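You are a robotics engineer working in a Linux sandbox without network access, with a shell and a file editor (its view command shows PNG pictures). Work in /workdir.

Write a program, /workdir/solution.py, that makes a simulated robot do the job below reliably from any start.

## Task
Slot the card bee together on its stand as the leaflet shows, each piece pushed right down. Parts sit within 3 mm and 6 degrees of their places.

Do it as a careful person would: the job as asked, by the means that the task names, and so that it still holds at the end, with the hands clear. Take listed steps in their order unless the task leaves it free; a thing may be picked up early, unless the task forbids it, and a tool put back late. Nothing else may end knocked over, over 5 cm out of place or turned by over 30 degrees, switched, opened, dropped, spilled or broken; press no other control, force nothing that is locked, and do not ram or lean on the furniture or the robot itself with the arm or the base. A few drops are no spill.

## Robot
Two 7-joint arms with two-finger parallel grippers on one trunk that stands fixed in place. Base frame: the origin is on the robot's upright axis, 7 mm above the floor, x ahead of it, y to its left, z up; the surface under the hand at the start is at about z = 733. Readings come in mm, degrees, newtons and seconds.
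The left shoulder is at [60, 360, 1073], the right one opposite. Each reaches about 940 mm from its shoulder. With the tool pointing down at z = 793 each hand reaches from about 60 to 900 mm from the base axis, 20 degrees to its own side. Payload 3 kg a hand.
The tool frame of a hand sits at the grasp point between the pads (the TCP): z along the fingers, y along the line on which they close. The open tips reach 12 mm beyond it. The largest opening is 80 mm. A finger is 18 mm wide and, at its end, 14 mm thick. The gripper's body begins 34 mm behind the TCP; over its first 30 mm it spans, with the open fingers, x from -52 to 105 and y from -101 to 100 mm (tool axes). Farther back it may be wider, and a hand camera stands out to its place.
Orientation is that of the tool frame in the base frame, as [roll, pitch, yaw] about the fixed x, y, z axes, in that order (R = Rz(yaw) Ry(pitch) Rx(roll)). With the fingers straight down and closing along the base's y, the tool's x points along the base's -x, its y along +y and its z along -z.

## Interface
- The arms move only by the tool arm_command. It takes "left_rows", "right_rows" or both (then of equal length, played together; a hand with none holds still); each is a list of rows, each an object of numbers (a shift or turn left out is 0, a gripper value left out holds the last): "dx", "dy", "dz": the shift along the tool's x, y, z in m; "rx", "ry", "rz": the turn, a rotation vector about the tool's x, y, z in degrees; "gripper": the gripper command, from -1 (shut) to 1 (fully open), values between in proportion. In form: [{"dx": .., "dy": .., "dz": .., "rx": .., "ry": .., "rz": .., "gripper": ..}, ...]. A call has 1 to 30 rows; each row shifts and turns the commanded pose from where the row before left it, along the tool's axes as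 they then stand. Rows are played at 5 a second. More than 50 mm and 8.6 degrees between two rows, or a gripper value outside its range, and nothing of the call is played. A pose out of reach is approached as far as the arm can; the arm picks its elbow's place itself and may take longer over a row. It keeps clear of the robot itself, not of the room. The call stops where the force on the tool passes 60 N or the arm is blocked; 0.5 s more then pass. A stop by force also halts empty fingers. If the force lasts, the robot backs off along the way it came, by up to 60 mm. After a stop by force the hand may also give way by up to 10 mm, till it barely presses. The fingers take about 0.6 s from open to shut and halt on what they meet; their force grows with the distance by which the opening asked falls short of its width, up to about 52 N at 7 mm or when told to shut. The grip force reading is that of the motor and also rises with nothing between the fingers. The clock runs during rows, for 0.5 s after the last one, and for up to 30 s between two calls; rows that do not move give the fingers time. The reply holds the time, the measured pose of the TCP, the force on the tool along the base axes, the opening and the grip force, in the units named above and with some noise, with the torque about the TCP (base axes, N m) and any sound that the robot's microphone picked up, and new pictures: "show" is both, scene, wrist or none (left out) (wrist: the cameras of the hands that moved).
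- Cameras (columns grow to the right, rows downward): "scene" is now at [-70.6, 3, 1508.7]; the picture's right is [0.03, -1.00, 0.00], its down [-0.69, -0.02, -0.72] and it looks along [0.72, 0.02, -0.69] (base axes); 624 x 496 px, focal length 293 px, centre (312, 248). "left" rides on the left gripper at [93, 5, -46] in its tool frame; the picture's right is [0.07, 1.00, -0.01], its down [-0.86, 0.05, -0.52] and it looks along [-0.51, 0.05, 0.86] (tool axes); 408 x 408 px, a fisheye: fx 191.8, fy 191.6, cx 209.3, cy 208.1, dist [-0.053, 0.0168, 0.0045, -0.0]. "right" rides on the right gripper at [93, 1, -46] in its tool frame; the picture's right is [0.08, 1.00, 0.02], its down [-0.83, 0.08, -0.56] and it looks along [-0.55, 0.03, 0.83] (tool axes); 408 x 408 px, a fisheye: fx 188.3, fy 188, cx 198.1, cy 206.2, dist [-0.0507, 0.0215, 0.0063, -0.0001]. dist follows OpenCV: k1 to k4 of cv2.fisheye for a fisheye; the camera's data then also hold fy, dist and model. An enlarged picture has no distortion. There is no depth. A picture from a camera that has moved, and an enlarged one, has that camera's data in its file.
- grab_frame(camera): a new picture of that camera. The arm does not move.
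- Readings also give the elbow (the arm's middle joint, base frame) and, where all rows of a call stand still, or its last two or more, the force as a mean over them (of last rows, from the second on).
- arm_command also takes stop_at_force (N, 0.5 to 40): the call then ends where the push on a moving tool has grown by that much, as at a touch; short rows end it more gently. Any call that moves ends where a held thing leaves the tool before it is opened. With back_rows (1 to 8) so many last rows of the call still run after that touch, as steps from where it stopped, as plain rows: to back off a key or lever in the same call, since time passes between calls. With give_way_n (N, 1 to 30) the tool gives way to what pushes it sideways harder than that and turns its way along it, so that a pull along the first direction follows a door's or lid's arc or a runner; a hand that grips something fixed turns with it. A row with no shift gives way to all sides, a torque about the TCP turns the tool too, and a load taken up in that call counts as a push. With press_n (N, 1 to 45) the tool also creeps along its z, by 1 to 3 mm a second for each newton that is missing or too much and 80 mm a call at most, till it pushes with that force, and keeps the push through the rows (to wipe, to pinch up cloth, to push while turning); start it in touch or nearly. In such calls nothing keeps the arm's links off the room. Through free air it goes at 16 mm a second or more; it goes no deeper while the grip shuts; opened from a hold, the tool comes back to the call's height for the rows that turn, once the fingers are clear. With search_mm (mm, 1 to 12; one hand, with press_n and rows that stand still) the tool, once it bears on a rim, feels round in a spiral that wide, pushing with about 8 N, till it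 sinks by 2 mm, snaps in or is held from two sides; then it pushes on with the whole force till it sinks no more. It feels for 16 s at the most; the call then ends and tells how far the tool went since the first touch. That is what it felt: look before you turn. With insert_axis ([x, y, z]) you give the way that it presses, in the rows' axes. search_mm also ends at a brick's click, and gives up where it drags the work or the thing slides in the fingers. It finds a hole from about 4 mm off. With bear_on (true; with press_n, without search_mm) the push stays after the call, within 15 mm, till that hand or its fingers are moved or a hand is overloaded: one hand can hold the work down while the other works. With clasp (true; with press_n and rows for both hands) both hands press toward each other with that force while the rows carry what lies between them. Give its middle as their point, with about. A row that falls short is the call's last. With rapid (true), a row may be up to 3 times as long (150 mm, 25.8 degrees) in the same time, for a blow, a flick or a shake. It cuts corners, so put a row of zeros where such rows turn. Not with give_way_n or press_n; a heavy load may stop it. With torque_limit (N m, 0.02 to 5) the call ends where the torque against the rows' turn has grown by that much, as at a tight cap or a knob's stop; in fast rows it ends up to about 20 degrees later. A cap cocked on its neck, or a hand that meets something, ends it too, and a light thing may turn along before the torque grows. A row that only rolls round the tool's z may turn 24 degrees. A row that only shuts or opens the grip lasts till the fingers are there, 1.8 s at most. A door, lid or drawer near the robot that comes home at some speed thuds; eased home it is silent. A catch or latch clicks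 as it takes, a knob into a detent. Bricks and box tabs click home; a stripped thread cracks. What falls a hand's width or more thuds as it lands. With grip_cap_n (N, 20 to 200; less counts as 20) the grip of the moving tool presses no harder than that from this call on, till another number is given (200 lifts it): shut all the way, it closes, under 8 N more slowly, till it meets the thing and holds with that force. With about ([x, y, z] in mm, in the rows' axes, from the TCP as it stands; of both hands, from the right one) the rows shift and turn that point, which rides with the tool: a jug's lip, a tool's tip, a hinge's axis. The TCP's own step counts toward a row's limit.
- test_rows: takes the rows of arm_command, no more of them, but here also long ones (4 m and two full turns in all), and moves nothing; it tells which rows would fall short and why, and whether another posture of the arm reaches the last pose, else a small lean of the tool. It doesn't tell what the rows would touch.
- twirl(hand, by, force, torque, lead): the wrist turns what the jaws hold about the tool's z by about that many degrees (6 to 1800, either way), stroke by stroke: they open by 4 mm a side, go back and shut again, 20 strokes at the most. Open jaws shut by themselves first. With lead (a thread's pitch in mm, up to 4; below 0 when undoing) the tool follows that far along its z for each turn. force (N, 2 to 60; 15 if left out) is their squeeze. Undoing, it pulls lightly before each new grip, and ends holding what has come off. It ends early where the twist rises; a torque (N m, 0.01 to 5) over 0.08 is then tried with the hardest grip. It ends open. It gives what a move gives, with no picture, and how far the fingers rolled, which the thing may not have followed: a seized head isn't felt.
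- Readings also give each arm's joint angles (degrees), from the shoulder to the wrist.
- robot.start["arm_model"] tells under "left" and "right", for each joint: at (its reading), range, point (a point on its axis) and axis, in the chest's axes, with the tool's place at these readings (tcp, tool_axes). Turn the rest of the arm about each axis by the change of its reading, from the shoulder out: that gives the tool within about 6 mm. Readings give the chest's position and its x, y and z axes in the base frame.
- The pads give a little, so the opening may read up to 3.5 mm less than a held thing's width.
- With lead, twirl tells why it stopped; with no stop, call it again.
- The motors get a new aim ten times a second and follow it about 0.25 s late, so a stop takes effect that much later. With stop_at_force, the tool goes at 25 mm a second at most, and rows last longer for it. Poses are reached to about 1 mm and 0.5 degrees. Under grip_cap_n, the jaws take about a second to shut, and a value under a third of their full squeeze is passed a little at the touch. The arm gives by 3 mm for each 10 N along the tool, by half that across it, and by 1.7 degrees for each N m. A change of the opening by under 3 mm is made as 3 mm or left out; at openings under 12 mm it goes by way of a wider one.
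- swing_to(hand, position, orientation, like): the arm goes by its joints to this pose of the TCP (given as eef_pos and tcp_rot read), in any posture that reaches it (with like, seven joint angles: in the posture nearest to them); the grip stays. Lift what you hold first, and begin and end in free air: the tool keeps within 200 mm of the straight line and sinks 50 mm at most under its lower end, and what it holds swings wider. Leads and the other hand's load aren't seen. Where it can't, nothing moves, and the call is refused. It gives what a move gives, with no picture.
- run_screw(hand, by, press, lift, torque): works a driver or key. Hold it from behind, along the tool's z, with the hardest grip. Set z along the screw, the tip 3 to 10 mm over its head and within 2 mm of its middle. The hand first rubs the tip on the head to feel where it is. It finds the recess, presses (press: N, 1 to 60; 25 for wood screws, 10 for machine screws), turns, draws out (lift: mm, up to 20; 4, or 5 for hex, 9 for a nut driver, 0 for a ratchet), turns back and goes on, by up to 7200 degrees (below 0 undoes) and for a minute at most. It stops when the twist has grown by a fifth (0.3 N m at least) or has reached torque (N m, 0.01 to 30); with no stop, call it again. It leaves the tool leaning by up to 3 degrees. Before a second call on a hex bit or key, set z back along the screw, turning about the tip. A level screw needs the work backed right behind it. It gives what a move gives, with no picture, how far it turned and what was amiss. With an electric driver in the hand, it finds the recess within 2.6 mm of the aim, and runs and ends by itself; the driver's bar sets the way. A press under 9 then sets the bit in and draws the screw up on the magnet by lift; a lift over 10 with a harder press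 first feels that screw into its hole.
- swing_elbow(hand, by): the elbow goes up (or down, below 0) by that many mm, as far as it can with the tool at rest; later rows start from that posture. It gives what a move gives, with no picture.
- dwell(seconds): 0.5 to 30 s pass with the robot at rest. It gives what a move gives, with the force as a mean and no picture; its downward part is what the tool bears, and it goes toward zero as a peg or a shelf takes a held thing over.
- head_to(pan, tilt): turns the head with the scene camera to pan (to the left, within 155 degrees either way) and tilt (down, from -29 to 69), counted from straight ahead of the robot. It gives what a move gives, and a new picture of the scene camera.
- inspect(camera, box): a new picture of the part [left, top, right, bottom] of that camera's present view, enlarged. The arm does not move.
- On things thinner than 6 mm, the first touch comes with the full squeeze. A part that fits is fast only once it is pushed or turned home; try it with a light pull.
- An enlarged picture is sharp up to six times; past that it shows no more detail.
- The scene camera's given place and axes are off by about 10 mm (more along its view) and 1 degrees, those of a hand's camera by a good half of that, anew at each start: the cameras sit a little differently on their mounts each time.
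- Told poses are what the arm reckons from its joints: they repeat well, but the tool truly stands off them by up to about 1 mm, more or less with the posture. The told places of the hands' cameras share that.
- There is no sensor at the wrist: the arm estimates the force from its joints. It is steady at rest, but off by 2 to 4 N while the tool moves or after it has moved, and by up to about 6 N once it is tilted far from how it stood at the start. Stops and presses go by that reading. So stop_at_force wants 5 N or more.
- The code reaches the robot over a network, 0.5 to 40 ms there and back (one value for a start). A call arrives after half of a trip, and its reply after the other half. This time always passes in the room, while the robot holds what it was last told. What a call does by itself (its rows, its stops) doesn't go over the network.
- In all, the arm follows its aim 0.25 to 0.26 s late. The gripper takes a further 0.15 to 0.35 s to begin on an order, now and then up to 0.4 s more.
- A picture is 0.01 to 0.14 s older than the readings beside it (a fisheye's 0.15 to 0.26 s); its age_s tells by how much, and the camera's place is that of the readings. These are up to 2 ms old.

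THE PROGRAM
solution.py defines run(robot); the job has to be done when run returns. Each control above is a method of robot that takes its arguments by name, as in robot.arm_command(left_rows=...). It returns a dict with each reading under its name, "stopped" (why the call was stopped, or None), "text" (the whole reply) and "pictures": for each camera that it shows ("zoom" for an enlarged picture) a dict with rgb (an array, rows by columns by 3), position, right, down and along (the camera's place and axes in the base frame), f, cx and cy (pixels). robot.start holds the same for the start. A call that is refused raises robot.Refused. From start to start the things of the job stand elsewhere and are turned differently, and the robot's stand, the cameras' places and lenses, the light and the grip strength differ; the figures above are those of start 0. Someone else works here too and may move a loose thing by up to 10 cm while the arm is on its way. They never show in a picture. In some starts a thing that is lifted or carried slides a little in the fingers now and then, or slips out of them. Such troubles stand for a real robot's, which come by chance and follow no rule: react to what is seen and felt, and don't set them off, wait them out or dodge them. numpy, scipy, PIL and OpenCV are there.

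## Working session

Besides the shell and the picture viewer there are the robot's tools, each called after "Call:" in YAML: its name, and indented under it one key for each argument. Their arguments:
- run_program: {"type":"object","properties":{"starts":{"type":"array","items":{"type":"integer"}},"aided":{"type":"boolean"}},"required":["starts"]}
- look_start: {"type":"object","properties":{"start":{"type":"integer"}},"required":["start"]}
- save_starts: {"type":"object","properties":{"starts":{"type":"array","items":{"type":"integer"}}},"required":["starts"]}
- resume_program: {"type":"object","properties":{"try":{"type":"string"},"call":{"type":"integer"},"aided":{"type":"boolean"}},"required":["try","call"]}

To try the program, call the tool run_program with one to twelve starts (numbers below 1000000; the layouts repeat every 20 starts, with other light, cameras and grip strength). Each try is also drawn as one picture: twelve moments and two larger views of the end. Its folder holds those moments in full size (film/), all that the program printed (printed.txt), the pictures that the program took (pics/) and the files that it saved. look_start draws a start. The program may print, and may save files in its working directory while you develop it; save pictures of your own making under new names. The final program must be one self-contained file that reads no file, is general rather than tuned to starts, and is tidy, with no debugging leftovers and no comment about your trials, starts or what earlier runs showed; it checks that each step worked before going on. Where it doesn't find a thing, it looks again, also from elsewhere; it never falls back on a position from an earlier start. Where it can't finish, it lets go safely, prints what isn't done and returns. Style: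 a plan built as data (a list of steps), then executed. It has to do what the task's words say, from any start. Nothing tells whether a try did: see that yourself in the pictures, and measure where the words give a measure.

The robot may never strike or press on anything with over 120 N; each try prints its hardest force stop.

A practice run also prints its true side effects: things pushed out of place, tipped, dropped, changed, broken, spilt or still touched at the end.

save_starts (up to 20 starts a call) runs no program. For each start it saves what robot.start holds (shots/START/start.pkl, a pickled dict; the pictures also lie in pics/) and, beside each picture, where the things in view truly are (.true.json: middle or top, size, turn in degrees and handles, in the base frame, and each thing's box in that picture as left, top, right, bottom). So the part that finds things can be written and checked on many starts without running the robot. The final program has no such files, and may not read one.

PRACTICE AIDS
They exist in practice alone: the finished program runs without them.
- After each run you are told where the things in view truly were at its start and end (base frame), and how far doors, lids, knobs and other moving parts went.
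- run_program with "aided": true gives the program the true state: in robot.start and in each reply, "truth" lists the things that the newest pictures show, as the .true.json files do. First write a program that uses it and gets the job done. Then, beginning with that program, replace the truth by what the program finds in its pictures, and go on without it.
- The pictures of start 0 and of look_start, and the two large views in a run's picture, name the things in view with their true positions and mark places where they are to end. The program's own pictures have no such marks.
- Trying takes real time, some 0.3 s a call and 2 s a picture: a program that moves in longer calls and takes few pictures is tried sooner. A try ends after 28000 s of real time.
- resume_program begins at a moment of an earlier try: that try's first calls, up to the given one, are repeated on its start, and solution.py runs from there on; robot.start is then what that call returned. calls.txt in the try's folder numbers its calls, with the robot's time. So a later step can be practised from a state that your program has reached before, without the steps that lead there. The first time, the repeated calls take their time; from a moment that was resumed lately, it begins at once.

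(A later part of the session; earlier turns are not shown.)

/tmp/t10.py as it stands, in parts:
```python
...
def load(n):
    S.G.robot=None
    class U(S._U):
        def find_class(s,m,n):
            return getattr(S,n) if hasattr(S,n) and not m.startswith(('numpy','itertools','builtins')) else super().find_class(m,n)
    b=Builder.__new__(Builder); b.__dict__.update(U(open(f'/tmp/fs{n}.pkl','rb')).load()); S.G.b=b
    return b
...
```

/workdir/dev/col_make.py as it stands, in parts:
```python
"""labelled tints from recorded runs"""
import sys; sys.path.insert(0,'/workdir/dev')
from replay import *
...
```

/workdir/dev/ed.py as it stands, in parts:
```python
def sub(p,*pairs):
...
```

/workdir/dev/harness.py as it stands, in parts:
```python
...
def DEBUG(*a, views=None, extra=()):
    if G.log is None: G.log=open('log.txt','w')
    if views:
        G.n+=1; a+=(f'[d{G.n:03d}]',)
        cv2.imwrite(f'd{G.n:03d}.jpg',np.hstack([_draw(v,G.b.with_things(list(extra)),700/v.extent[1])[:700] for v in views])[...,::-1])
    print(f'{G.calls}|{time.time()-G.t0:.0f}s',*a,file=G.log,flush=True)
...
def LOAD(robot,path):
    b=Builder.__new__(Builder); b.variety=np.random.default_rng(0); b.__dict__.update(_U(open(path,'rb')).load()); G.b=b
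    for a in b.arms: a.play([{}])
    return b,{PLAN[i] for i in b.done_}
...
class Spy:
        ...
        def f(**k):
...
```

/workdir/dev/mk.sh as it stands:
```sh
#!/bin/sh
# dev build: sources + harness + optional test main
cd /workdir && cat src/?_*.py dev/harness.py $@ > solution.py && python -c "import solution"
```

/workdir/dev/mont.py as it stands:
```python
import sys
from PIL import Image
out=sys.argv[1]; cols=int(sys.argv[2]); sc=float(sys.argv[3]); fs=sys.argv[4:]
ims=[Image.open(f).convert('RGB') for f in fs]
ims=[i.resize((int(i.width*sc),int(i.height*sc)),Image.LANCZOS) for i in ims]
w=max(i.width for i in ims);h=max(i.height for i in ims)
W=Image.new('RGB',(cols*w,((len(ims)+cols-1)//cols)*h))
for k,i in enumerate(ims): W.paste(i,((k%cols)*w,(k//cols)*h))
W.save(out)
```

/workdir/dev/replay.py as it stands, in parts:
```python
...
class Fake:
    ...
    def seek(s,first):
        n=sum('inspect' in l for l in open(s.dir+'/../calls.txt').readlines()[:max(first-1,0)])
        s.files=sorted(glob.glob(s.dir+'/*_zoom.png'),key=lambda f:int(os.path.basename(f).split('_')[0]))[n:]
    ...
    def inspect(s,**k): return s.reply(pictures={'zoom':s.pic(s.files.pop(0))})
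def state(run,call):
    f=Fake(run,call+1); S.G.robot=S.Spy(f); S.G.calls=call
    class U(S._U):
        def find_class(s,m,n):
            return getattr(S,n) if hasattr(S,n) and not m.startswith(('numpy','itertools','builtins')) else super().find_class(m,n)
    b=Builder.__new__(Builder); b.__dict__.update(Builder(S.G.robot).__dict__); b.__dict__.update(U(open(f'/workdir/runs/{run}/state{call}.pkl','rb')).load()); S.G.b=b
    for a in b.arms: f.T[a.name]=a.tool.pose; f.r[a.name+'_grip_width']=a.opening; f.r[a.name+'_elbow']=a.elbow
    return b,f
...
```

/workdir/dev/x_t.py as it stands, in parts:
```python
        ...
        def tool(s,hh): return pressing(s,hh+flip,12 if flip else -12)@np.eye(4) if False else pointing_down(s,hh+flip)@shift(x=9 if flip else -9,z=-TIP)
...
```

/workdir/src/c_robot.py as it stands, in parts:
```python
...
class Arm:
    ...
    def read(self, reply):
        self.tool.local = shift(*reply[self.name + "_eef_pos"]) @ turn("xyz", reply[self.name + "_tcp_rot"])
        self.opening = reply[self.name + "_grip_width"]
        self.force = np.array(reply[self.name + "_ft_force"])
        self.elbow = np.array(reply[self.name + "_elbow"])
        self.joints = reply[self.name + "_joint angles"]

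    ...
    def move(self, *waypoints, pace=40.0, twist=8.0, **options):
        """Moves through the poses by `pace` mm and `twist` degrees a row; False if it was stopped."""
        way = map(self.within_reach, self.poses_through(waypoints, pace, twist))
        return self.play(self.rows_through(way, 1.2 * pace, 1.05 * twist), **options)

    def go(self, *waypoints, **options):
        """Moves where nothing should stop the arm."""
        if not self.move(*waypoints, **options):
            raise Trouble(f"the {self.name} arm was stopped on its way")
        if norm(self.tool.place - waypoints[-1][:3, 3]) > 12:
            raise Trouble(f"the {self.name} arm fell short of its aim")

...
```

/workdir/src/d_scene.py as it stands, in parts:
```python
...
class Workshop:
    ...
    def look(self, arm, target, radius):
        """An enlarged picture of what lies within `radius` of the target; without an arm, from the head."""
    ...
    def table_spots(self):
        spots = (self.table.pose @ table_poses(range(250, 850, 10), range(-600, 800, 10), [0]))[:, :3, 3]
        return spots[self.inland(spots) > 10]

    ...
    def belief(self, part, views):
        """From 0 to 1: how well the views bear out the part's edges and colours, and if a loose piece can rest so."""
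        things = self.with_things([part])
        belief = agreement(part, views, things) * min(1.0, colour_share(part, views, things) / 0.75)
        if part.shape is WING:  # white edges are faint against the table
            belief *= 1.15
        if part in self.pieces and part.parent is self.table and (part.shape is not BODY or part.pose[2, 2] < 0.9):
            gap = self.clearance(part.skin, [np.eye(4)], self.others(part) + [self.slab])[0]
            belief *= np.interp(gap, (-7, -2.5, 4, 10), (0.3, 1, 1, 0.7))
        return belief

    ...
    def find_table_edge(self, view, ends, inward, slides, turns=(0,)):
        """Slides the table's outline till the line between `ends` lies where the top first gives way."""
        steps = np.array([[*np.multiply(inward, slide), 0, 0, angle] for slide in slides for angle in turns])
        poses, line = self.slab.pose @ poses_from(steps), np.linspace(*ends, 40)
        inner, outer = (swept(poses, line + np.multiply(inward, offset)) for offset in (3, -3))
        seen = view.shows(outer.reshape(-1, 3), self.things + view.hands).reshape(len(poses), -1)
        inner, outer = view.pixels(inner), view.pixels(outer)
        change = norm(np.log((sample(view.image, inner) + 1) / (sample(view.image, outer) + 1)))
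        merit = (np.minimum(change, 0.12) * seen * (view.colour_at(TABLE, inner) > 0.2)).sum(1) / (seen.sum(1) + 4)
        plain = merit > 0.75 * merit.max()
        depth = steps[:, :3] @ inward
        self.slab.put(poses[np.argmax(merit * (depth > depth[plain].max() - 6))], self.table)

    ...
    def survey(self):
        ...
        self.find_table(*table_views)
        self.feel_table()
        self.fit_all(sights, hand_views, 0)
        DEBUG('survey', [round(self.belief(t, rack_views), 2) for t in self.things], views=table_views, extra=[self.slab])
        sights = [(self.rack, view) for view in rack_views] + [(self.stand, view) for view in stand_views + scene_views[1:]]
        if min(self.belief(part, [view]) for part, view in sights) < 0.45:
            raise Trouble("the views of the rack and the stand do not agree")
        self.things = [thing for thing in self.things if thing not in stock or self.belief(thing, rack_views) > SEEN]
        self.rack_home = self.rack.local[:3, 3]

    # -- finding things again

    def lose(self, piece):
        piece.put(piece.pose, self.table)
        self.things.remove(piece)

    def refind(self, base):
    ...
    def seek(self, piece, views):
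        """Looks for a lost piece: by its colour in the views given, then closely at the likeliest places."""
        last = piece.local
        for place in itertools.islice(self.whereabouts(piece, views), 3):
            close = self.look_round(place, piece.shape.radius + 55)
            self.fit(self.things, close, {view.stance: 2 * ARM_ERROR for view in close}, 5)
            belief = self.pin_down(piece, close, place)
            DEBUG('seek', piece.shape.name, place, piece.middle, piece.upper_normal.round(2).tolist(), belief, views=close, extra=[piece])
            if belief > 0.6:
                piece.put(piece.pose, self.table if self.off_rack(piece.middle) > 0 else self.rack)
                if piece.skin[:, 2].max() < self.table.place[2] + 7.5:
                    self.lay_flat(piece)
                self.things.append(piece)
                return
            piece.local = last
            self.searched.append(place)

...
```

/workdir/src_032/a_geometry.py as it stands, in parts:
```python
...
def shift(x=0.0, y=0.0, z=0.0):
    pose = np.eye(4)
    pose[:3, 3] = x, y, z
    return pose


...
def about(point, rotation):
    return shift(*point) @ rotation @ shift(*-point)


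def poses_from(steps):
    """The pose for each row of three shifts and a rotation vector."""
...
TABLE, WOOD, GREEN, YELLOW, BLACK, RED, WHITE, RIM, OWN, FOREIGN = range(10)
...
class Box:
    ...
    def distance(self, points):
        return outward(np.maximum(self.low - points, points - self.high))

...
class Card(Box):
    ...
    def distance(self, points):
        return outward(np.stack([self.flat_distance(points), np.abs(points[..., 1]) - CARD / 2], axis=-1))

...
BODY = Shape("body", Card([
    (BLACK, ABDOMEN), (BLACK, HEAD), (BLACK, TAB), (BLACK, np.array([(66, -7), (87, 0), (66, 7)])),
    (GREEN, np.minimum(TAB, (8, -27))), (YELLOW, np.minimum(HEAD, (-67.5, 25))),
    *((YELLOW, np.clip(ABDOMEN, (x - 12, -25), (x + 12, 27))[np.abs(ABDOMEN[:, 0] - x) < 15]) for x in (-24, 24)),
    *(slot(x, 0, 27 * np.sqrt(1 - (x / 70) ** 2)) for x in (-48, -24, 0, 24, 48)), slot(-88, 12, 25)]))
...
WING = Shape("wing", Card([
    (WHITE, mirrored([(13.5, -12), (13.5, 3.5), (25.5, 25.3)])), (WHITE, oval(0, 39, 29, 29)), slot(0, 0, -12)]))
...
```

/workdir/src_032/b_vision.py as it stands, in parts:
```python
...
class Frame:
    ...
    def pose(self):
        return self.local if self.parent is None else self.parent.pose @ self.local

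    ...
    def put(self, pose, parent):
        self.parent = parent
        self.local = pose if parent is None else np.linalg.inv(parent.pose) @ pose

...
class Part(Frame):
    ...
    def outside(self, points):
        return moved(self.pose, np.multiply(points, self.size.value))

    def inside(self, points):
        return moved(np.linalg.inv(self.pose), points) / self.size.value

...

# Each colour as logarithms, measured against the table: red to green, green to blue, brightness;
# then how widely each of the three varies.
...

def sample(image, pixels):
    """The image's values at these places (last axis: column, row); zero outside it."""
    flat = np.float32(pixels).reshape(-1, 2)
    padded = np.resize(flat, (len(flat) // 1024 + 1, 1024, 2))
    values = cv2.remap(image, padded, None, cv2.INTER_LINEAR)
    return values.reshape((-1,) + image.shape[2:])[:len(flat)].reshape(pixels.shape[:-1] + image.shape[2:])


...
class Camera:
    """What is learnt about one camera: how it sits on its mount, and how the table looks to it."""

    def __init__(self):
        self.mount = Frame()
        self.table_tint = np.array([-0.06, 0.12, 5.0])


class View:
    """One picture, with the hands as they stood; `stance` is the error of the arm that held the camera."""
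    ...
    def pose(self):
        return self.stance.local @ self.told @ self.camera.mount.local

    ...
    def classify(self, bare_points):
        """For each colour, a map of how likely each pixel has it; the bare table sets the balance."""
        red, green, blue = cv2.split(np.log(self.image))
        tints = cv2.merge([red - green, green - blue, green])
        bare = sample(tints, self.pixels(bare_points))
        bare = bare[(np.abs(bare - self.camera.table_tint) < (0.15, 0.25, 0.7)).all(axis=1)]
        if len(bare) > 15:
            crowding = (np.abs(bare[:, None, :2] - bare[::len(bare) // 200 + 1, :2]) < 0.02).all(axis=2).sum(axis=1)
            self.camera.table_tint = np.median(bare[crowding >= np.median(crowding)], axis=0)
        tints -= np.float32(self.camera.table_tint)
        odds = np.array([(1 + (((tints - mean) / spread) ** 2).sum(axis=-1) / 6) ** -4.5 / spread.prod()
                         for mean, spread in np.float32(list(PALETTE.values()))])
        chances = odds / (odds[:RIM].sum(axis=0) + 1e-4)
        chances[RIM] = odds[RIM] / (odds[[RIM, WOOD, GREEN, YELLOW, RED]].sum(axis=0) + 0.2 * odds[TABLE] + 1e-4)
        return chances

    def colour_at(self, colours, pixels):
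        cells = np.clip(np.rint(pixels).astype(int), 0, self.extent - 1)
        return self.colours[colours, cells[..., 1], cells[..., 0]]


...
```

View /tmp/m.png

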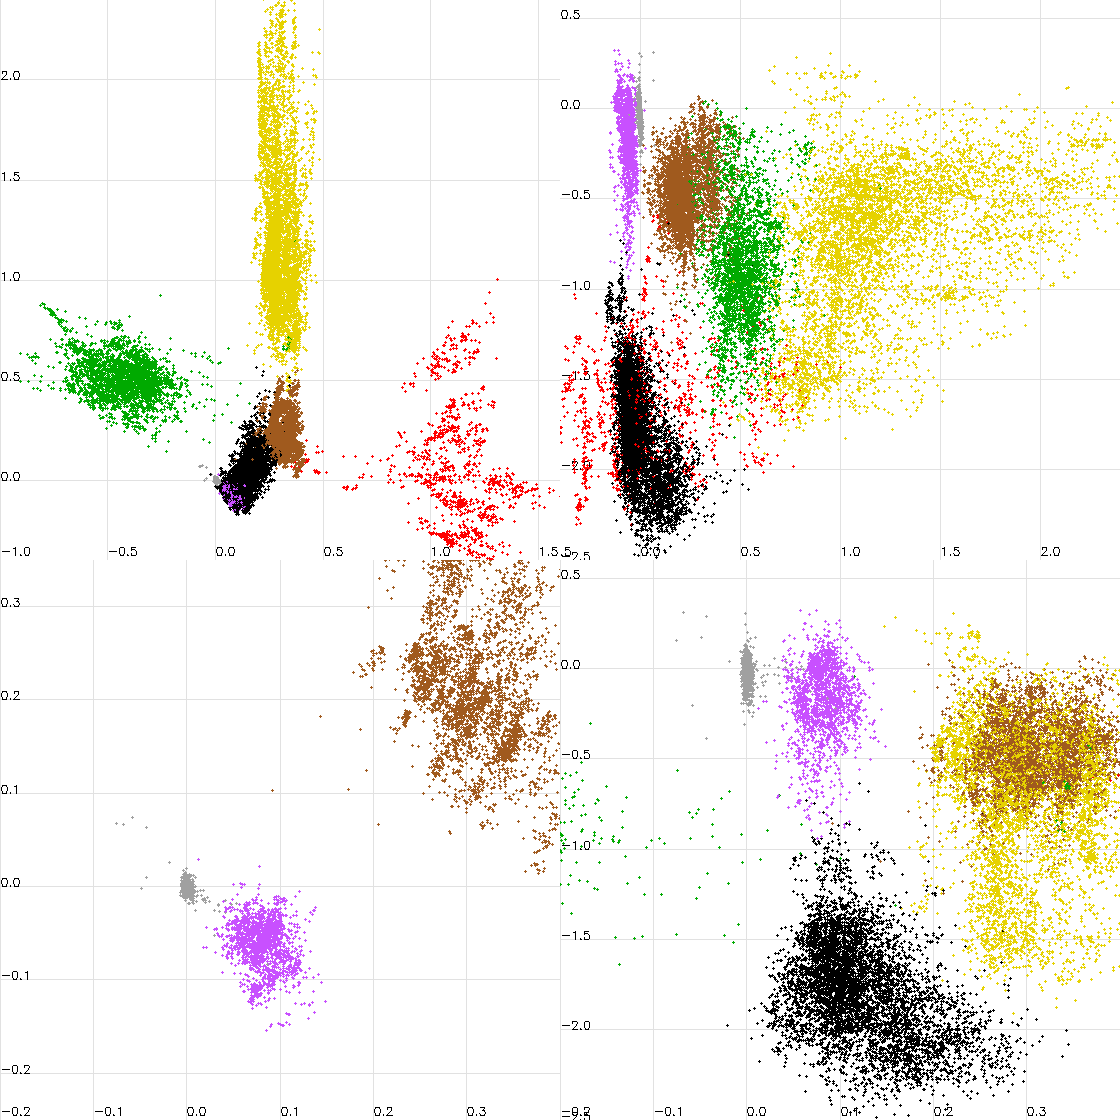

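```bash
cd /workdir && cat > dev/col_fit.py <<'E'
import pickle,glob,numpy as np,sys
sys.path.insert(0,'/workdir')
D=[(f[-12:-4],)+x for f in sorted(glob.glob('/workdir/tmp/col_*.pkl')) for x in pickle.load(open(f,'rb'))]
N='TABLE WOOD GREEN YELLOW BLACK RED WHITE'.split()
OLD=[(0,(0.00, 0.00, -0.10), (0.019, 0.032, 0.30)),(1,(0.30, 0.33, -0.40), (0.07, 0.15, 0.40)),(2,(-0.52, 0.50, -0.50), (0.17, 0.16, 0.45)),(3,(0.32, 1.40, -0.42), (0.07, 0.45, 0.38)),(4,(0.14, 0.00, -1.52), (0.07, 0.10, 0.30)),(5,(1.05, 0.22, -1.30), (0.22, 0.30, 0.40)),(6,(0.08, -0.045, 0.00), (0.04, 0.05, 0.28))]
X=np.vstack([d[6] for d in D]); G=np.concatenate([[i]*len(d[6]) for i,d in enumerate(D)]); C=np.array([d[4] for d in D]); Y=C[G]
def dens(X,m,s): return (1+(((X-np.float32(m))/np.float32(s))**2).sum(-1)/6)**-4.5/np.prod(s)
def post(P,X):
    o=np.zeros((7,len(X)),'f')
    for c,m,s in P: o[c]+=dens(X,m,s)
    return o/(o.sum(0)+1e-4)
def report(P):
    p=post(P,X); ok=p[Y,np.arange(len(Y))]>0.2
    share=np.bincount(G,ok)/np.bincount(G)
    for c in range(7): print(f'{N[c]:7s} n {np.sum(C==c):5d} share<.75 {np.mean(share[C==c]<.75):.3f} <.4 {np.mean(share[C==c]<.4):.3f} conf',p[:,Y==c].mean(1).round(2))
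    return share
if __name__=='__main__':
  np.set_printoptions(suppress=True,precision=3); report(OLD); P=[]
  for c,k in enumerate((1,3,1,3,2,1,1)):
    x=X[Y==c][::3]; q=np.argsort(x[:,2]+(x[:,1]*.5 if c in(1,3) else 0)); M=[x[i].mean(0) for i in np.array_split(q,k)]; Sd=[x.std(0)]*k
    for it in range(40):
        r=np.array([dens(x,m,s) for m,s in zip(M,Sd)]); r/=r.sum(0)
        for j in range(k):
            u=9/(6+(((x-M[j])/Sd[j])**2).sum(1)); M[j]=np.average(x,0,r[j]*u); Sd[j]=np.sqrt(((r[j]*u)@(x-M[j])**2)/r[j].sum())
    for j in range(k): print(N[c],M[j].round(2),Sd[j].round(3),r[j].mean().round(2)); P.append((c,M[j],Sd[j]*1.3))
  report(P)
E
python dev/col_fit.py
```

```text
TABLE   n  4431 share<.75 0.032 <.4 0.001 conf [0.9  0.01 0.   0.   0.02 0.   0.07]
WOOD    n  4273 share<.75 0.007 <.4 0.000 conf [0.   0.91 0.   0.03 0.04 0.   0.01]
GREEN   n  3372 share<.75 0.048 <.4 0.008 conf [0.   0.02 0.94 0.01 0.02 0.   0.01]
YELLOW  n  5877 share<.75 0.037 <.4 0.002 conf [0.   0.1  0.   0.85 0.01 0.01 0.02]
BLACK   n  6390 share<.75 0.052 <.4 0.001 conf [0.   0.04 0.01 0.01 0.92 0.   0.02]
RED     n  1161 share<.75 0.023 <.4 0.007 conf [0.   0.03 0.   0.   0.   0.96 0.  ]
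WHITE   n  2097 share<.75 0.010 <.4 0.000 conf [0.03 0.   0.   0.   0.02 0.   0.95]
TABLE [ 0.   -0.   -0.01] [0.007 0.009 0.09 ] 1.0
WOOD [ 0.27  0.21 -0.67] [0.053 0.058 0.287] 0.34
WOOD [ 0.32  0.17 -0.45] [0.043 0.044 0.153] 0.33
WOOD [ 0.31  0.3  -0.4 ] [0.042 0.086 0.25 ] 0.33
GREEN [-0.41  0.5  -0.86] [0.167 0.11  0.348] 1.0
YELLOW [ 0.3   0.93 -1.24] [0.051 0.238 0.308] 0.31
YELLOW [ 0.32  1.15 -0.63] [0.048 0.238 0.242] 0.35
YELLOW [ 0.27  1.46 -0.44] [0.055 0.552 0.22 ] 0.35
BLACK [ 0.17  0.09 -1.93] [0.059 0.122 0.307] 0.44
BLACK [ 0.09 -0.05 -1.68] [0.033 0.041 0.266] 0.56
RED [ 1.12  0.05 -1.65] [0.173 0.281 0.297] 1.0
WHITE [ 0.08 -0.06 -0.17] [0.019 0.024 0.178] 1.0
TABLE   n  4431 share<.75 0.044 <.4 0.001 conf [0.92 0.01 0.   0.   0.02 0.   0.04]
WOOD    n  4273 share<.75 0.001 <.4 0.000 conf [0.   0.93 0.   0.04 0.02 0.   0.  ]
GREEN   n  3372 share<.75 0.037 <.4 0.008 conf [0.   0.01 0.96 0.01 0.01 0.   0.  ]
YELLOW  n  5877 share<.75 0.006 <.4 0.000 conf [0.   0.04 0.   0.93 0.01 0.   0.01]
BLACK   n  6390 share<.75 0.053 <.4 0.001 conf [0.   0.03 0.01 0.03 0.92 0.   0.01]
RED     n  1161 share<.75 0.035 <.4 0.022 conf [0.   0.04 0.   0.01 0.   0.95 0.  ]
WHITE   n  2097 share<.75 0.008 <.4 0.000 conf [0.   0.01 0.   0.   0.02 0.   0.97]
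```

```bash
cd /workdir && cat > /tmp/t1.py <<'E'
import sys; sys.path.insert(0,'/workdir/dev')
from replay import *
np.set_printoptions(precision=3)
b,f=state('033_start408',338)
for call,pts in ((352,[(.55,.9)]),(357,[(.48,.62),(.5,.7),(.58,.66)]),(382,[(.56,.62),(.6,.7)]),(408,[(.28,.5),(.35,.6)])):
    f.seek(call); p=f.inspect()['pictures']['zoom']; cam=b.cameras[b.helper]
    v=View(p,cam,[],b.things,b.table_spots())
    r_,g_,b_=cv2.split(np.log(v.image)); t=cv2.blur(cv2.merge([r_-g_,g_-b_,g_])-np.float32(cam.table_tint),(7,7))
    for q in pts:
        x,y=(np.array(q)*v.extent).astype(int); print(call,cam.table_tint,t[y,x],v.colours[[TABLE,WHITE,BLACK],y,x])
E
python /tmp/t1.py; cat > /tmp/t2.py <<'E'
import sys; sys.path.insert(0,'/workdir/dev')
from col_fit import *
np.set_printoptions(suppress=True,precision=2)
P=[(0,(0,0,-0.10),(0.019,0.032,0.30)),(1,(0.31,0.23,-0.45),(0.065,0.12,0.30)),(1,(0.29,0.27,-0.9),(0.08,0.13,0.35)),(2,(-0.45,0.50,-0.80),(0.20,0.16,0.48)),(3,(0.30,1.35,-0.50),(0.08,0.45,0.35)),(3,(0.32,0.95,-1.2),(0.08,0.26,0.40)),(4,(0.10,-0.04,-1.60),(0.06,0.08,0.33)),(4,(0.17,0.09,-1.95),(0.08,0.15,0.30)),(5,(1.08,0.10,-1.55),(0.26,0.36,0.42)),(6,(0.08,-0.055,-0.1),(0.035,0.045,0.28)),(6,(0.06,-0.045,-0.6),(0.035,0.045,0.25))]
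s=report(P)
for run in ('start414','start305'):
  for c in (1,3,6):
    m=np.array([np.median(d[6],0) for d in D if d[0]==run and d[4]==c]); i=[k for k,d in enumerate(D) if d[0]==run and d[4]==c]
    print(run,N[c],m.min(0),m.max(0),np.sort(s[i])[:5])
E
python /tmp/t2.py
```

```text
352 [-0.076  0.16   5.207] [ 0.035 -0.045 -0.552] [0.813 0.176 0.011]
357 [-0.074  0.16   5.208] [ 0.033 -0.007 -0.551] [0.534 0.45  0.014]
357 [-0.074  0.16   5.208] [ 0.019 -0.037 -0.606] [0.799 0.189 0.011]
357 [-0.074  0.16   5.208] [ 0.031 -0.022 -0.517] [0.7   0.292 0.007]
382 [-0.074  0.16   5.284] [ 0.018 -0.052 -0.631] [0.767 0.21  0.021]
382 [-0.074  0.16   5.284] [ 0.029 -0.03  -0.581] [0.617 0.371 0.01 ]
408 [-0.018  0.101  5.438] [-0.034 -0.008 -0.639] [0.945 0.043 0.01 ]
408 [-0.018  0.101  5.438] [-0.024  0.019 -0.568] [0.977 0.02  0.002]
TABLE   n  4431 share<.75 0.037 <.4 0.001 conf [0.9  0.01 0.   0.   0.01 0.   0.07]
WOOD    n  4273 share<.75 0.002 <.4 0.000 conf [0.   0.95 0.   0.03 0.01 0.   0.01]
GREEN   n  3372 share<.75 0.045 <.4 0.008 conf [0.   0.02 0.95 0.01 0.01 0.   0.01]
YELLOW  n  5877 share<.75 0.011 <.4 0.000 conf [0.   0.05 0.   0.92 0.01 0.   0.02]
BLACK   n  6390 share<.75 0.063 <.4 0.003 conf [0.   0.03 0.01 0.02 0.9  0.   0.04]
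RED     n  1161 share<.75 0.032 <.4 0.017 conf [0.   0.04 0.   0.01 0.   0.95 0.  ]
WHITE   n  2097 share<.75 0.001 <.4 0.000 conf [0.01 0.   0.   0.   0.01 0.   0.97]
start414 WOOD [ 0.27  0.1  -1.3 ] [ 0.36  0.18 -0.2 ] [0.85 0.86 0.88 0.88 0.89]
start414 YELLOW [ 0.18  0.45 -1.75] [0.4  1.15 0.08] [0.42 0.5  0.75 0.79 0.79]
start414 WHITE [ 0.05 -0.08 -0.58] [ 0.12 -0.03 -0.08] [0.71 0.98 0.98 0.98 0.98]
start305 WOOD [ 0.24  0.18 -0.75] [ 0.37  0.26 -0.08] [0.95 0.97 0.97 0.98 0.98]
start305 YELLOW [ 0.22  0.58 -1.55] [0.31 2.54 0.11] [0.62 0.7  0.7  0.71 0.76]
start305 WHITE [ 0.05 -0.07 -0.72] [ 0.1  -0.04  0.11] [0.91 0.94 0.96 0.96 1.  ]
```

```bash
cd /workdir && cat > /tmp/t3.py <<'E'
import sys; sys.path.insert(0,'/workdir/dev')
from col_fit import *
np.set_printoptions(suppress=True,precision=3,linewidth=200)
for run in sorted({d[0] for d in D})[::5]:
  for ci in (0,2):
    t=np.array(list({d[1]:d[5] for d in D if d[0]==run and d[2]==ci}.values()))
    print(run,ci,len(t),np.median(t,0),np.percentile(abs(t-np.median(t,0)),75,axis=0),np.percentile(abs(t-np.median(t,0)),90,axis=0))
E
python /tmp/t3.py
```

```text
_start41 0 66 [-0.077  0.221  5.266] [0.003 0.008 0.09 ] [0.003 0.013 0.134]
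_start41 2 58 [-0.077  0.246  5.248] [0.005 0.007 0.117] [0.006 0.008 0.124]
start103 0 25 [-0.059  0.227  5.041] [0.002 0.011 0.098] [0.004 0.016 0.137]
start103 2 18 [-0.038  0.247  4.915] [0.001 0.001 0.011] [0.001 0.006 0.038]
start209 0 61 [-0.048  0.199  5.044] [0.002 0.01  0.08 ] [0.003 0.016 0.131]
start209 2 15 [-0.041  0.188  5.122] [0.001 0.007 0.074] [0.001 0.009 0.086]
start216 0 46 [-0.057  0.206  4.837] [0.002 0.008 0.083] [0.003 0.01  0.12 ]
start216 2 4 [-0.158  0.188  4.963] [0.001 0.003 0.037] [0.001 0.004 0.043]
start304 0 65 [-0.077  0.224  5.117] [0.002 0.008 0.09 ] [0.003 0.012 0.132]
start304 2 32 [-0.084  0.204  5.149] [0.001 0.004 0.066] [0.001 0.006 0.073]
start319 0 51 [-0.011  0.229  5.196] [0.004 0.006 0.091] [0.006 0.009 0.118]
start319 2 8 [-0.009  0.215  5.159] [0.001 0.004 0.031] [0.001 0.006 0.041]
start412 0 54 [0.041 0.173 4.9  ] [0.001 0.007 0.072] [0.003 0.009 0.103]
start412 2 8 [0.033 0.146 5.012] [0.001 0.003 0.045] [0.001 0.005 0.078]
start417 0 59 [-0.129  0.138  4.948] [0.004 0.01  0.101] [0.005 0.017 0.131]
start417 2 24 [-0.103  0.117  5.121] [0.001 0.005 0.055] [0.001 0.007 0.071]
```

```bash
cd /workdir; [ -d src_033 ] || cp -r src src_033; ls dev; ls tmp/*.pkl | grep -v col_ | wc -l; cat dev/bench_make.py; cat dev/bench*.py | tail -25
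```

```text
aided1.py
base.py
bench_make.py
col_fit.py
col_make.py
col_plot.py
ed.py
harness.py
ld.py
lg.sh
mk.sh
mont.py
r2.py
rect.py
refine.py
replay.py
res.sh
sizes.py
src_013
src_020
sv.py
t_cards.py
t_col.py
t_edge.py
t_lay.py
t_pad.py
top.py
truths.py
x_drag.py
x_inject.py
x_res.py
x_t.py
3
"""collect the close views of every seek in the given runs"""
import sys,re; sys.path.insert(0,'/workdir/dev')
from replay import *
def cases(run):
    L=open(f'/workdir/runs/{run}/log.txt').read()
    states=sorted(int(re.findall(r'state(\d+)',f)[0]) for f in glob.glob(f'/workdir/runs/{run}/state*.pkl'))
    for m in re.finditer(r'^(\d+)\|\d+s seek (.*?) \[(.*?)\] \[(.*?)\] \[(.*?)\] (\S+) \[(d\d+)\]',L,re.M):
        call=int(m[1]); yield run,call,m[2],np.array(m[3].split(),float),np.array(m[4].split(),float),float(m[6]),m[7],min(s for s in states if s>=call),max(s for s in states if s<call)
def setup(run,call,name,place,got,belief,d,nxt,prev):
    b0,_=state(run,prev); b,f=state(run,nxt); f.seek(call+1); n=len(f.files); f.seek(0); files=f.files[len(f.files)-n-3:len(f.files)-n]
    cand=[p for p in b.pieces if p.shape.name==name and p not in b.mounted.values()] or [p for p in b.pieces if p.shape.name==name]
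    piece=min(cand,key=lambda p:norm(p.middle-got) if p in b.things else 40)
    if piece in b.things: b.lose(piece)
    piece.put(b0.pieces[b.pieces.index(piece)].pose,b.table)
    arm=min(b.arms,key=lambda a:a.distance_to(place)); views=[]
    spots=(b.table.pose@table_poses(range(250,850,10),range(-600,800,10),[0]))[:,:3,3]
    for k,fn in enumerate(files):
        pic=f.pic(fn); hands=hand_parts(camera_pose(pic)@np.linalg.inv(arm.camera_in_tool),80)[:2] if k else [p for a in b.arms for p in a.parts]
        views.append(View(pic,b.cameras[arm if k else None],hands,b.things,spots[b.inland(spots)>10]))
    b.fit(b.things,views,{v.stance:2*ARM_ERROR for v in views},5)
    return b,piece,views
def one(c):
    b,piece,views=setup(*c); t=time.process_time()
    belief=b.pin_down(piece,views,c[3])
    if belief<0.75: cv2.imwrite(f'/tmp/bench_{c[0][9:]}_{c[6]}.jpg',np.hstack([S._draw(v,b.with_things([piece]),700/v.extent[1])[:700] for v in views])[...,::-1])
    return f"{c[0][:3]}/{c[0][9:]} {c[6]} {c[2][:7]:7s} was {c[5]:.2f} now {belief:.2f} {piece.middle.round()} {piece.upper_normal.round(1)} {time.process_time()-t:.0f}s"
if __name__=='__main__':
    from multiprocessing import Pool
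    C=[c for a in sys.argv[1:] for c in cases(a.split(':')[0]) if ':' not in a or c[6][1:].lstrip('0') in a.split(':')[1].split(',')]
    for o in Pool(2).imap(one,C): print(o,flush=True)
    states=sorted(int(re.findall(r'state(\d+)',f)[0]) for f in glob.glob(f'/workdir/runs/{run}/state*.pkl'))
    for m in re.finditer(r'^(\d+)\|\d+s seek (.*?) \[(.*?)\] \[(.*?)\] \[(.*?)\] (\S+) \[(d\d+)\]',L,re.M):
        call=int(m[1]); yield run,call,m[2],np.array(m[3].split(),float),np.array(m[4].split(),float),float(m[6]),m[7],min(s for s in states if s>=call),max(s for s in states if s<call)
def setup(run,call,name,place,got,belief,d,nxt,prev):
    b0,_=state(run,prev); b,f=state(run,nxt); f.seek(call+1); n=len(f.files); f.seek(0); files=f.files[len(f.files)-n-3:len(f.files)-n]
    cand=[p for p in b.pieces if p.shape.name==name and p not in b.mounted.values()] or [p for p in b.pieces if p.shape.name==name]
    piece=min(cand,key=lambda p:norm(p.middle-got) if p in b.things else 40)
    if piece in b.things: b.lose(piece)
    piece.put(b0.pieces[b.pieces.index(piece)].pose,b.table)
    arm=min(b.arms,key=lambda a:a.distance_to(place)); views=[]
    spots=(b.table.pose@table_poses(range(250,850,10),range(-600,800,10),[0]))[:,:3,3]
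    for k,fn in enumerate(files):
        pic=f.pic(fn); hands=hand_parts(camera_pose(pic)@np.linalg.inv(arm.camera_in_tool),80)[:2] if k else [p for a in b.arms for p in a.parts]
        views.append(View(pic,b.cameras[arm if k else None],hands,b.things,spots[b.inland(spots)>10]))
    b.fit(b.things,views,{v.stance:2*ARM_ERROR for v in views},5)
    return b,piece,views
def one(c):
    b,piece,views=setup(*c); t=time.process_time()
    belief=b.pin_down(piece,views,c[3])
    if belief<0.75: cv2.imwrite(f'/tmp/bench_{c[0][9:]}_{c[6]}.jpg',np.hstack([S._draw(v,b.with_things([piece]),700/v.extent[1])[:700] for v in views])[...,::-1])
    return f"{c[0][:3]}/{c[0][9:]} {c[6]} {c[2][:7]:7s} was {c[5]:.2f} now {belief:.2f} {piece.middle.round()} {piece.upper_normal.round(1)} {time.process_time()-t:.0f}s"
if __name__=='__main__':
    from multiprocessing import Pool
    C=[c for a in sys.argv[1:] for c in cases(a.split(':')[0]) if ':' not in a or c[6][1:].lstrip('0') in a.split(':')[1].split(',')]
    for o in Pool(2).imap(one,C): print(o,flush=True)
```

```bash
cd /workdir && python - <<'E'
import sys
sys.path.insert(0,'dev')
from ed import sub
sub('b_vision.py',
('# Each colour as logarithms','def sample('),
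'''# Each colour, in the light and in the shade, as logarithms measured against the table: red to green,
# green to blue, brightness; then how widely each of the three varies.
PALETTE = {
    TABLE: [((0.00, 0.00, -0.10), (0.019, 0.032, 0.30))],
    WOOD: [((0.31, 0.25, -0.40), (0.065, 0.13, 0.32)), ((0.29, 0.27, -0.90), (0.08, 0.13, 0.35))],
    GREEN: [((-0.45, 0.50, -0.75), (0.20, 0.16, 0.48))],
    YELLOW: [((0.30, 1.35, -0.45), (0.08, 0.45, 0.35)), ((0.32, 0.92, -1.20), (0.08, 0.26, 0.40))],
    BLACK: [((0.11, -0.03, -1.55), (0.06, 0.08, 0.33)), ((0.17, 0.09, -1.95), (0.08, 0.15, 0.30))],
    RED: [((1.05, 0.12, -1.50), (0.26, 0.34, 0.42))],
    WHITE: [((0.08, -0.055, -0.05), (0.038, 0.048, 0.28)), ((0.06, -0.045, -0.55), (0.04, 0.05, 0.22))],
    RIM: [((0.14, 0.02, -0.60), (0.06, 0.08, 0.55))],
}


''',
'''        self.table_tint = np.array([-0.06, 0.12, 5.0])
''','''        self.table_tint = np.array([-0.06, 0.12, 5.0])
''',
'''how the table looks to it."""

''','''how the table looks to it."""

    tint_range = (0.2, 0.25, 0.7)

''',
"< (0.15, 0.25, 0.7)).all","< self.camera.tint_range).all",
('        odds = np.array([(1 +','        chances = odds'),
'''        odds = np.array([sum((1 + (((tints - mean) / spread) ** 2).sum(axis=-1) / 6) ** -4.5 / spread.prod()
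                             for mean, spread in np.float32(shades)) for shades in PALETTE.values()])
''',
'''    def colour_at(self, colours, pixels):
''','''    def colour_at(self, colours, pixels):
        """How well the pixels suit the colours that are expected there, with the benefit of the doubt."""
''',
"        return self.colours[colours, cells[..., 1], cells[..., 0]]","        return np.sqrt(self.colours[colours, cells[..., 1], cells[..., 0]])")
sub('d_scene.py',
"(view.colour_at(TABLE, inner) > 0.2)","(view.colour_at(TABLE, inner) > 0.45)",
'''        if part.shape is WING:  # white edges are faint against the table
            belief *= 1.15
''','',
'''        self.rack_home = self.rack.local[:3, 3]
''','''        self.rack_home = self.rack.local[:3, 3]
        for camera in self.cameras.values():
            camera.tint_range = (0.03, 0.06, 0.7)
''',
'''        last = piece.local
''','''        piece.put(piece.pose, self.table)
        last = piece.local
''')
E
sh dev/mk.sh; export OMP_NUM_THREADS=1; grep -c "s seek" runs/03*/log.txt runs/021*/log.txt | grep -v ":0" | tr '\n' ' '; sed -i 's/ {piece.middle.round()} {piece.upper_normal.round(1)} {time.process_time()-t:.0f}s"/ d{norm(piece.middle-c[4]):.0f}"/' dev/bench_make.py; timeout 570 python dev/bench_make.py 032_start301 032_start303 032_start304 032_start306 033_start410 033_start417 033_start414:45,43,44,53,54,55,56 030_start212 | cut -c5- | paste - - -
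```

```text
runs/030_start209/log.txt:1 runs/030_start212/log.txt:39 runs/030_start215/log.txt:27 runs/031_start45/log.txt:9 runs/032_start301/log.txt:1 runs/032_start303/log.txt:1 runs/032_start304/log.txt:4 runs/032_start306/log.txt:1 runs/033_start410/log.txt:1 runs/033_start414/log.txt:32 runs/033_start417/log.txt:2 runs/021_start108/log.txt:7 runs/021_start110/log.txt:14 301 d018 yellow  was 0.85 now 0.87 d0	303 d010 large b was 0.94 now 0.94 d0	304 d017 yellow  was 0.92 now 0.93 d0
304 d038 feeler  was 0.22 now 0.23 d0	304 d039 feeler  was 0.95 now 0.95 d0	304 d049 wing    was 0.96 now 0.96 d0
306 d031 feeler  was 0.92 now 0.92 d0	410 d007 body    was 0.82 now 0.83 d0	417 d031 feeler  was 0.10 now 0.12 d28
417 d032 feeler  was 0.93 now 0.94 d1	414 d043 yellow  was 0.02 now 0.94 d80	414 d044 yellow  was 0.01 now 0.03 d25
414 d045 yellow  was 0.19 now 0.94 d60	414 d053 yellow  was 0.19 now 0.30 d34	414 d054 yellow  was 0.91 now 0.92 d0
414 d055 yellow  was 0.10 now 0.00 d300	414 d056 yellow  was 0.00 now 0.91 d357	212 d010 large b was 0.37 now 0.98 d10
212 d011 large b was 0.44 now 0.95 d16	212 d012 large b was 0.41 now 0.95 d10	212 d013 small b was 0.38 now 0.47 d15
212 d014 small b was 0.38 now 0.49 d24	212 d015 small b was 0.31 now 0.40 d22	212 d019 large b was 0.36 now 0.94 d10
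212 d020 large b was 0.76 now 0.18 d26	212 d021 small b was 0.36 now 0.53 d7	212 d022 small b was 0.34 now 0.42 d24
212 d023 small b was 0.00 now 0.52 d39	212 d028 large b was 0.38 now 0.97 d10	212 d029 large b was 0.34 now 0.98 d13
212 d030 large b was 0.44 now 0.95 d4	212 d031 small b was 0.37 now 0.48 d24	212 d032 small b was 0.32 now 0.45 d26
212 d033 small b was 0.34 now 0.49 d7	212 d037 large b was 0.35 now 0.95 d15	212 d038 large b was 0.23 now 0.17 d18
212 d039 large b was 0.00 now 0.10 d40	212 d040 small b was 0.38 now 0.51 d27	212 d041 small b was 0.37 now 0.43 d23
212 d042 small b was 0.30 now 0.60 d30	212 d046 large b was 0.31 now 0.96 d9	212 d047 large b was 0.00 now 0.41 d54
212 d048 large b was 0.00 now 0.00 d0	212 d049 small b was 0.33 now 0.53 d21	212 d050 small b was 0.00 now 0.00 d0
212 d051 small b was 0.38 now 0.42 d8	212 d055 large b was 0.23 now 0.25 d5	212 d056 large b was 0.36 now 0.98 d14
212 d057 large b was 0.00 now 0.19 d325	212 d058 small b was 0.36 now 0.54 d10	212 d059 small b was 0.34 now 0.46 d15
212 d060 small b was 0.49 now 0.44 d10	212 d064 large b was 0.71 now 0.28 d7	212 d065 small b was 0.30 now 0.89 d22
212 d066 small b was 0.35 now 0.51 d18	212 d067 small b was 0.00 now 0.00 d14	
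```

```bash
cd /workdir && cat dev/x_res.py; cat > /tmp/x.py <<'E'

def MAIN(robot):
    b,done=LOAD(robot,'/workdir/runs/033_start415/state270.pkl')
    arm=b.arm; piece=b.pieces[3]; piece.put(piece.pose,arm.tool); base=arm.tool.pose; foot=piece.outside((0,0,-6))
    def check(tag):
        v=[b.look(arm,foot,110),b.look(None,foot,150)]
        print(tag,robot.dwell(seconds=1)['left_ft_force'],arm.opening,[round(b.belief(b.rack,[x]),2) for x in v]); DEBUG(tag,views=v)
    check('grip')
    arm.go(shift(z=22)@base,pace=6); check('lift')
    arm.go(shift(z=2)@base,pace=3); check('down')
    for rep in range(2):
        way=[shift(z=z)@about(foot,poses_from([0,0,0,*(8*(-1)**k*piece.pose[:3,0])]))@base for k,z in enumerate(np.linspace(2,16,14))]
        arm.move(*way,shift(z=22)@base,pace=12,twist=8); check('wiggle')
        if rep==0: arm.move(shift(z=2)@base,pace=3,stop_at_force=6)
E
sh dev/mk.sh /tmp/x.py
```

```text
def MAIN(robot):
    b,done=LOAD(robot,STATE)
    if not hasattr(b,'rack_home'):
        d=b.__dict__.pop('rack_drawn',np.zeros(3)); b.rack_home=b.rack.local[:3,3]-d; b.stand_set=True; b.searched=[]
    if STOP: del PLAN[STOP:]
    G.limit=800; b.recover()
    execute(b,done)
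```

Call:
resume_program:
  try: "033_start415"
  call: 280

```text
start 415: the program ran to its end; ended at 421 s after 26 calls; force stops 0; side effects: bee feelers is still touched; picture: runs/034_start415/film.png
truly, at the start (base frame, mm): bee stand middle [677.0, -206.0, 752.0], turned -94.0 degrees; card bee body middle [778.0, 146.0, 787.0], turned -73.0 degrees; small black card disc middle [594.0, 182.0, 769.0], turned 108.0 degrees; yellow card disc middle [622.0, 111.0, 775.0], turned 111.0 degrees; large black card disc middle [608.0, 140.0, 779.0], turned 108.0 degrees; yellow card disc middle [650.0, 13.0, 775.0], turned 108.0 degrees; small black card disc middle [636.0, 56.0, 769.0], turned 108.0 degrees; card wing middle [691.0, 194.0, 784.0], turned -72.0 degrees; card wing middle [718.0, 114.0, 784.0], turned -72.0 degrees; card feeler piece middle [744.0, -1.0, 775.0], turned 107.0 degrees; bee parts rack middle [685.0, 103.0, 748.0], turned -72.0 degrees
truly, at the end (base frame, mm): bee stand middle [491.0, -191.0, 752.0], turned -65.0 degrees; card bee body middle [490.0, -190.0, 793.0], turned -65.0 degrees; small black card disc middle [476.0, -158.0, 812.0], turned 115.0 degrees; yellow card disc middle [486.0, -180.0, 813.0], turned -65.0 degrees; large black card disc middle [495.0, -201.0, 813.0], turned 115.0 degrees; yellow card disc middle [506.0, -223.0, 813.0], turned -65.0 degrees; small black card disc middle [515.0, -244.0, 812.0], turned 115.0 degrees; card wing middle [689.0, 196.0, 789.0], turned -72.0 degrees; card wing middle [717.0, 117.0, 795.0], turned -73.0 degrees; card feeler piece middle [744.0, -1.0, 797.0], turned 108.0 degrees; bee parts rack middle [686.0, 103.0, 758.0], turned -72.0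 degrees; bee leaflet middle [978.0, -175.0, 869.0], turned -87.0 degrees
grip [0.9, -0.5, 0.9] 2.4 [0.55, 0.84]
lift [2.2, -0.3, -1.1] 2.4 [0.44, 0.46]
down [0.2, -0.5, -1.2] 2.4 [0.66, 0.85]
wiggle [0.3, -2.1, -1.6] 2.4 [0.47, 0.42]
wiggle [-0.2, -2.1, -2.2] 2.4 [0.42, 0.48]
```

```bash
cd /workdir && R=runs/034_start415; python dev/mont.py /tmp/m.jpg 2 0.4 $R/d001.jpg $R/d002.jpg
```

```text
(no output)
```

View /tmp/m.jpg

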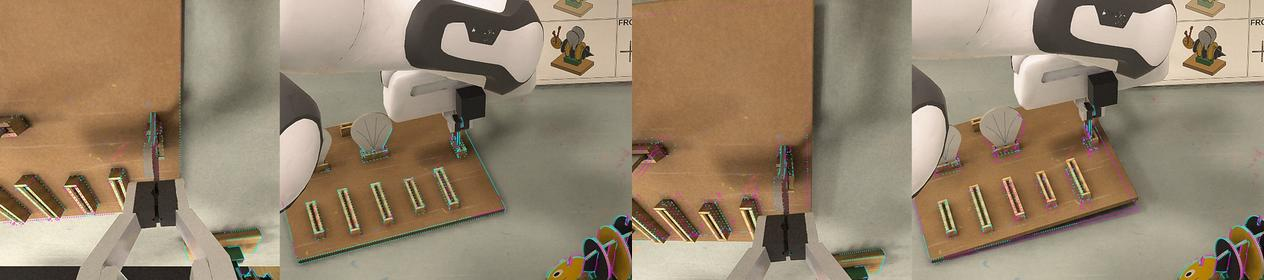

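```bash
cd /workdir && ls shots | tr '\n' ' '; cat > /tmp/t4.py <<'E'
import sys; sys.path.insert(0,'/workdir/dev')
from replay import *
o=[]
for run in open('/tmp/rl').read().split():
    c=sorted(int(os.path.basename(f)[5:-4]) for f in glob.glob(f'/workdir/runs/{run}/state*.pkl'))[1]
    b,f=state(run,c); p=b.pieces[3]
    m=b.rack.inside(p.outside((0,0,-6)))-(118,10,0)
    wed=[q.shape.name for q in b.pieces if q in b.things and q.shape is not BODY and b.rack.distance(q.outside((0,0,q.shape.low[2]+7)))<1]
    o.append((int(run[9:])%20,int(run[9:]),m[:2].round().astype(int).tolist(),*wed))
print(*[x[1:] for x in sorted(o)])
E
python /tmp/t4.py
```

```text
0 1 10 101 102 103 105 107 108 11 110 117 12 13 137 14 15 16 17 18 19 2 20 21 22 23 24 25 26 27 28 29 3 30 31 32 33 34 35 36 37 38 39 4 40 41 42 43 44 45 46 47 48 5 52 57 6 62 66 67 7 72 77 8 82 86 9 97 (300, [-9, 1]) (41, [14, 19], 'large black disc', 'small black disc') (101, [0, 0]) (301, [1, 0], 'small black disc') (302, [-10, 9]) (43, [0, -1], 'wing') (103, [0, 0]) (303, [-1, 0]) (304, [15, -3]) (45, [-9, 11], 'yellow disc') (105, [2, 2]) (305, [-9, 11], 'yellow disc') (306, [0, 0]) (47, [-9, 1]) (107, [-10, 2]) (307, [-9, 1]) (108, [0, 0], 'wing') (408, [0, -1]) (209, [0, 0]) (409, [0, 0]) (110, [9, 5], 'small black disc') (410, [9, 5], 'yellow disc') (211, [10, 3]) (411, [9, 2]) (212, [-10, -6]) (412, [-10, -5]) (413, [-14, -3], 'wing') (214, [10, -1]) (414, [10, -2], 'wing') (215, [1, 14], 'feeler piece') (415, [1, 14], 'feeler piece') (216, [10, -7]) (416, [10, -8], 'wing') (417, [0, -1]) (318, [-11, -2], 'wing') (319, [0, 0])
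```

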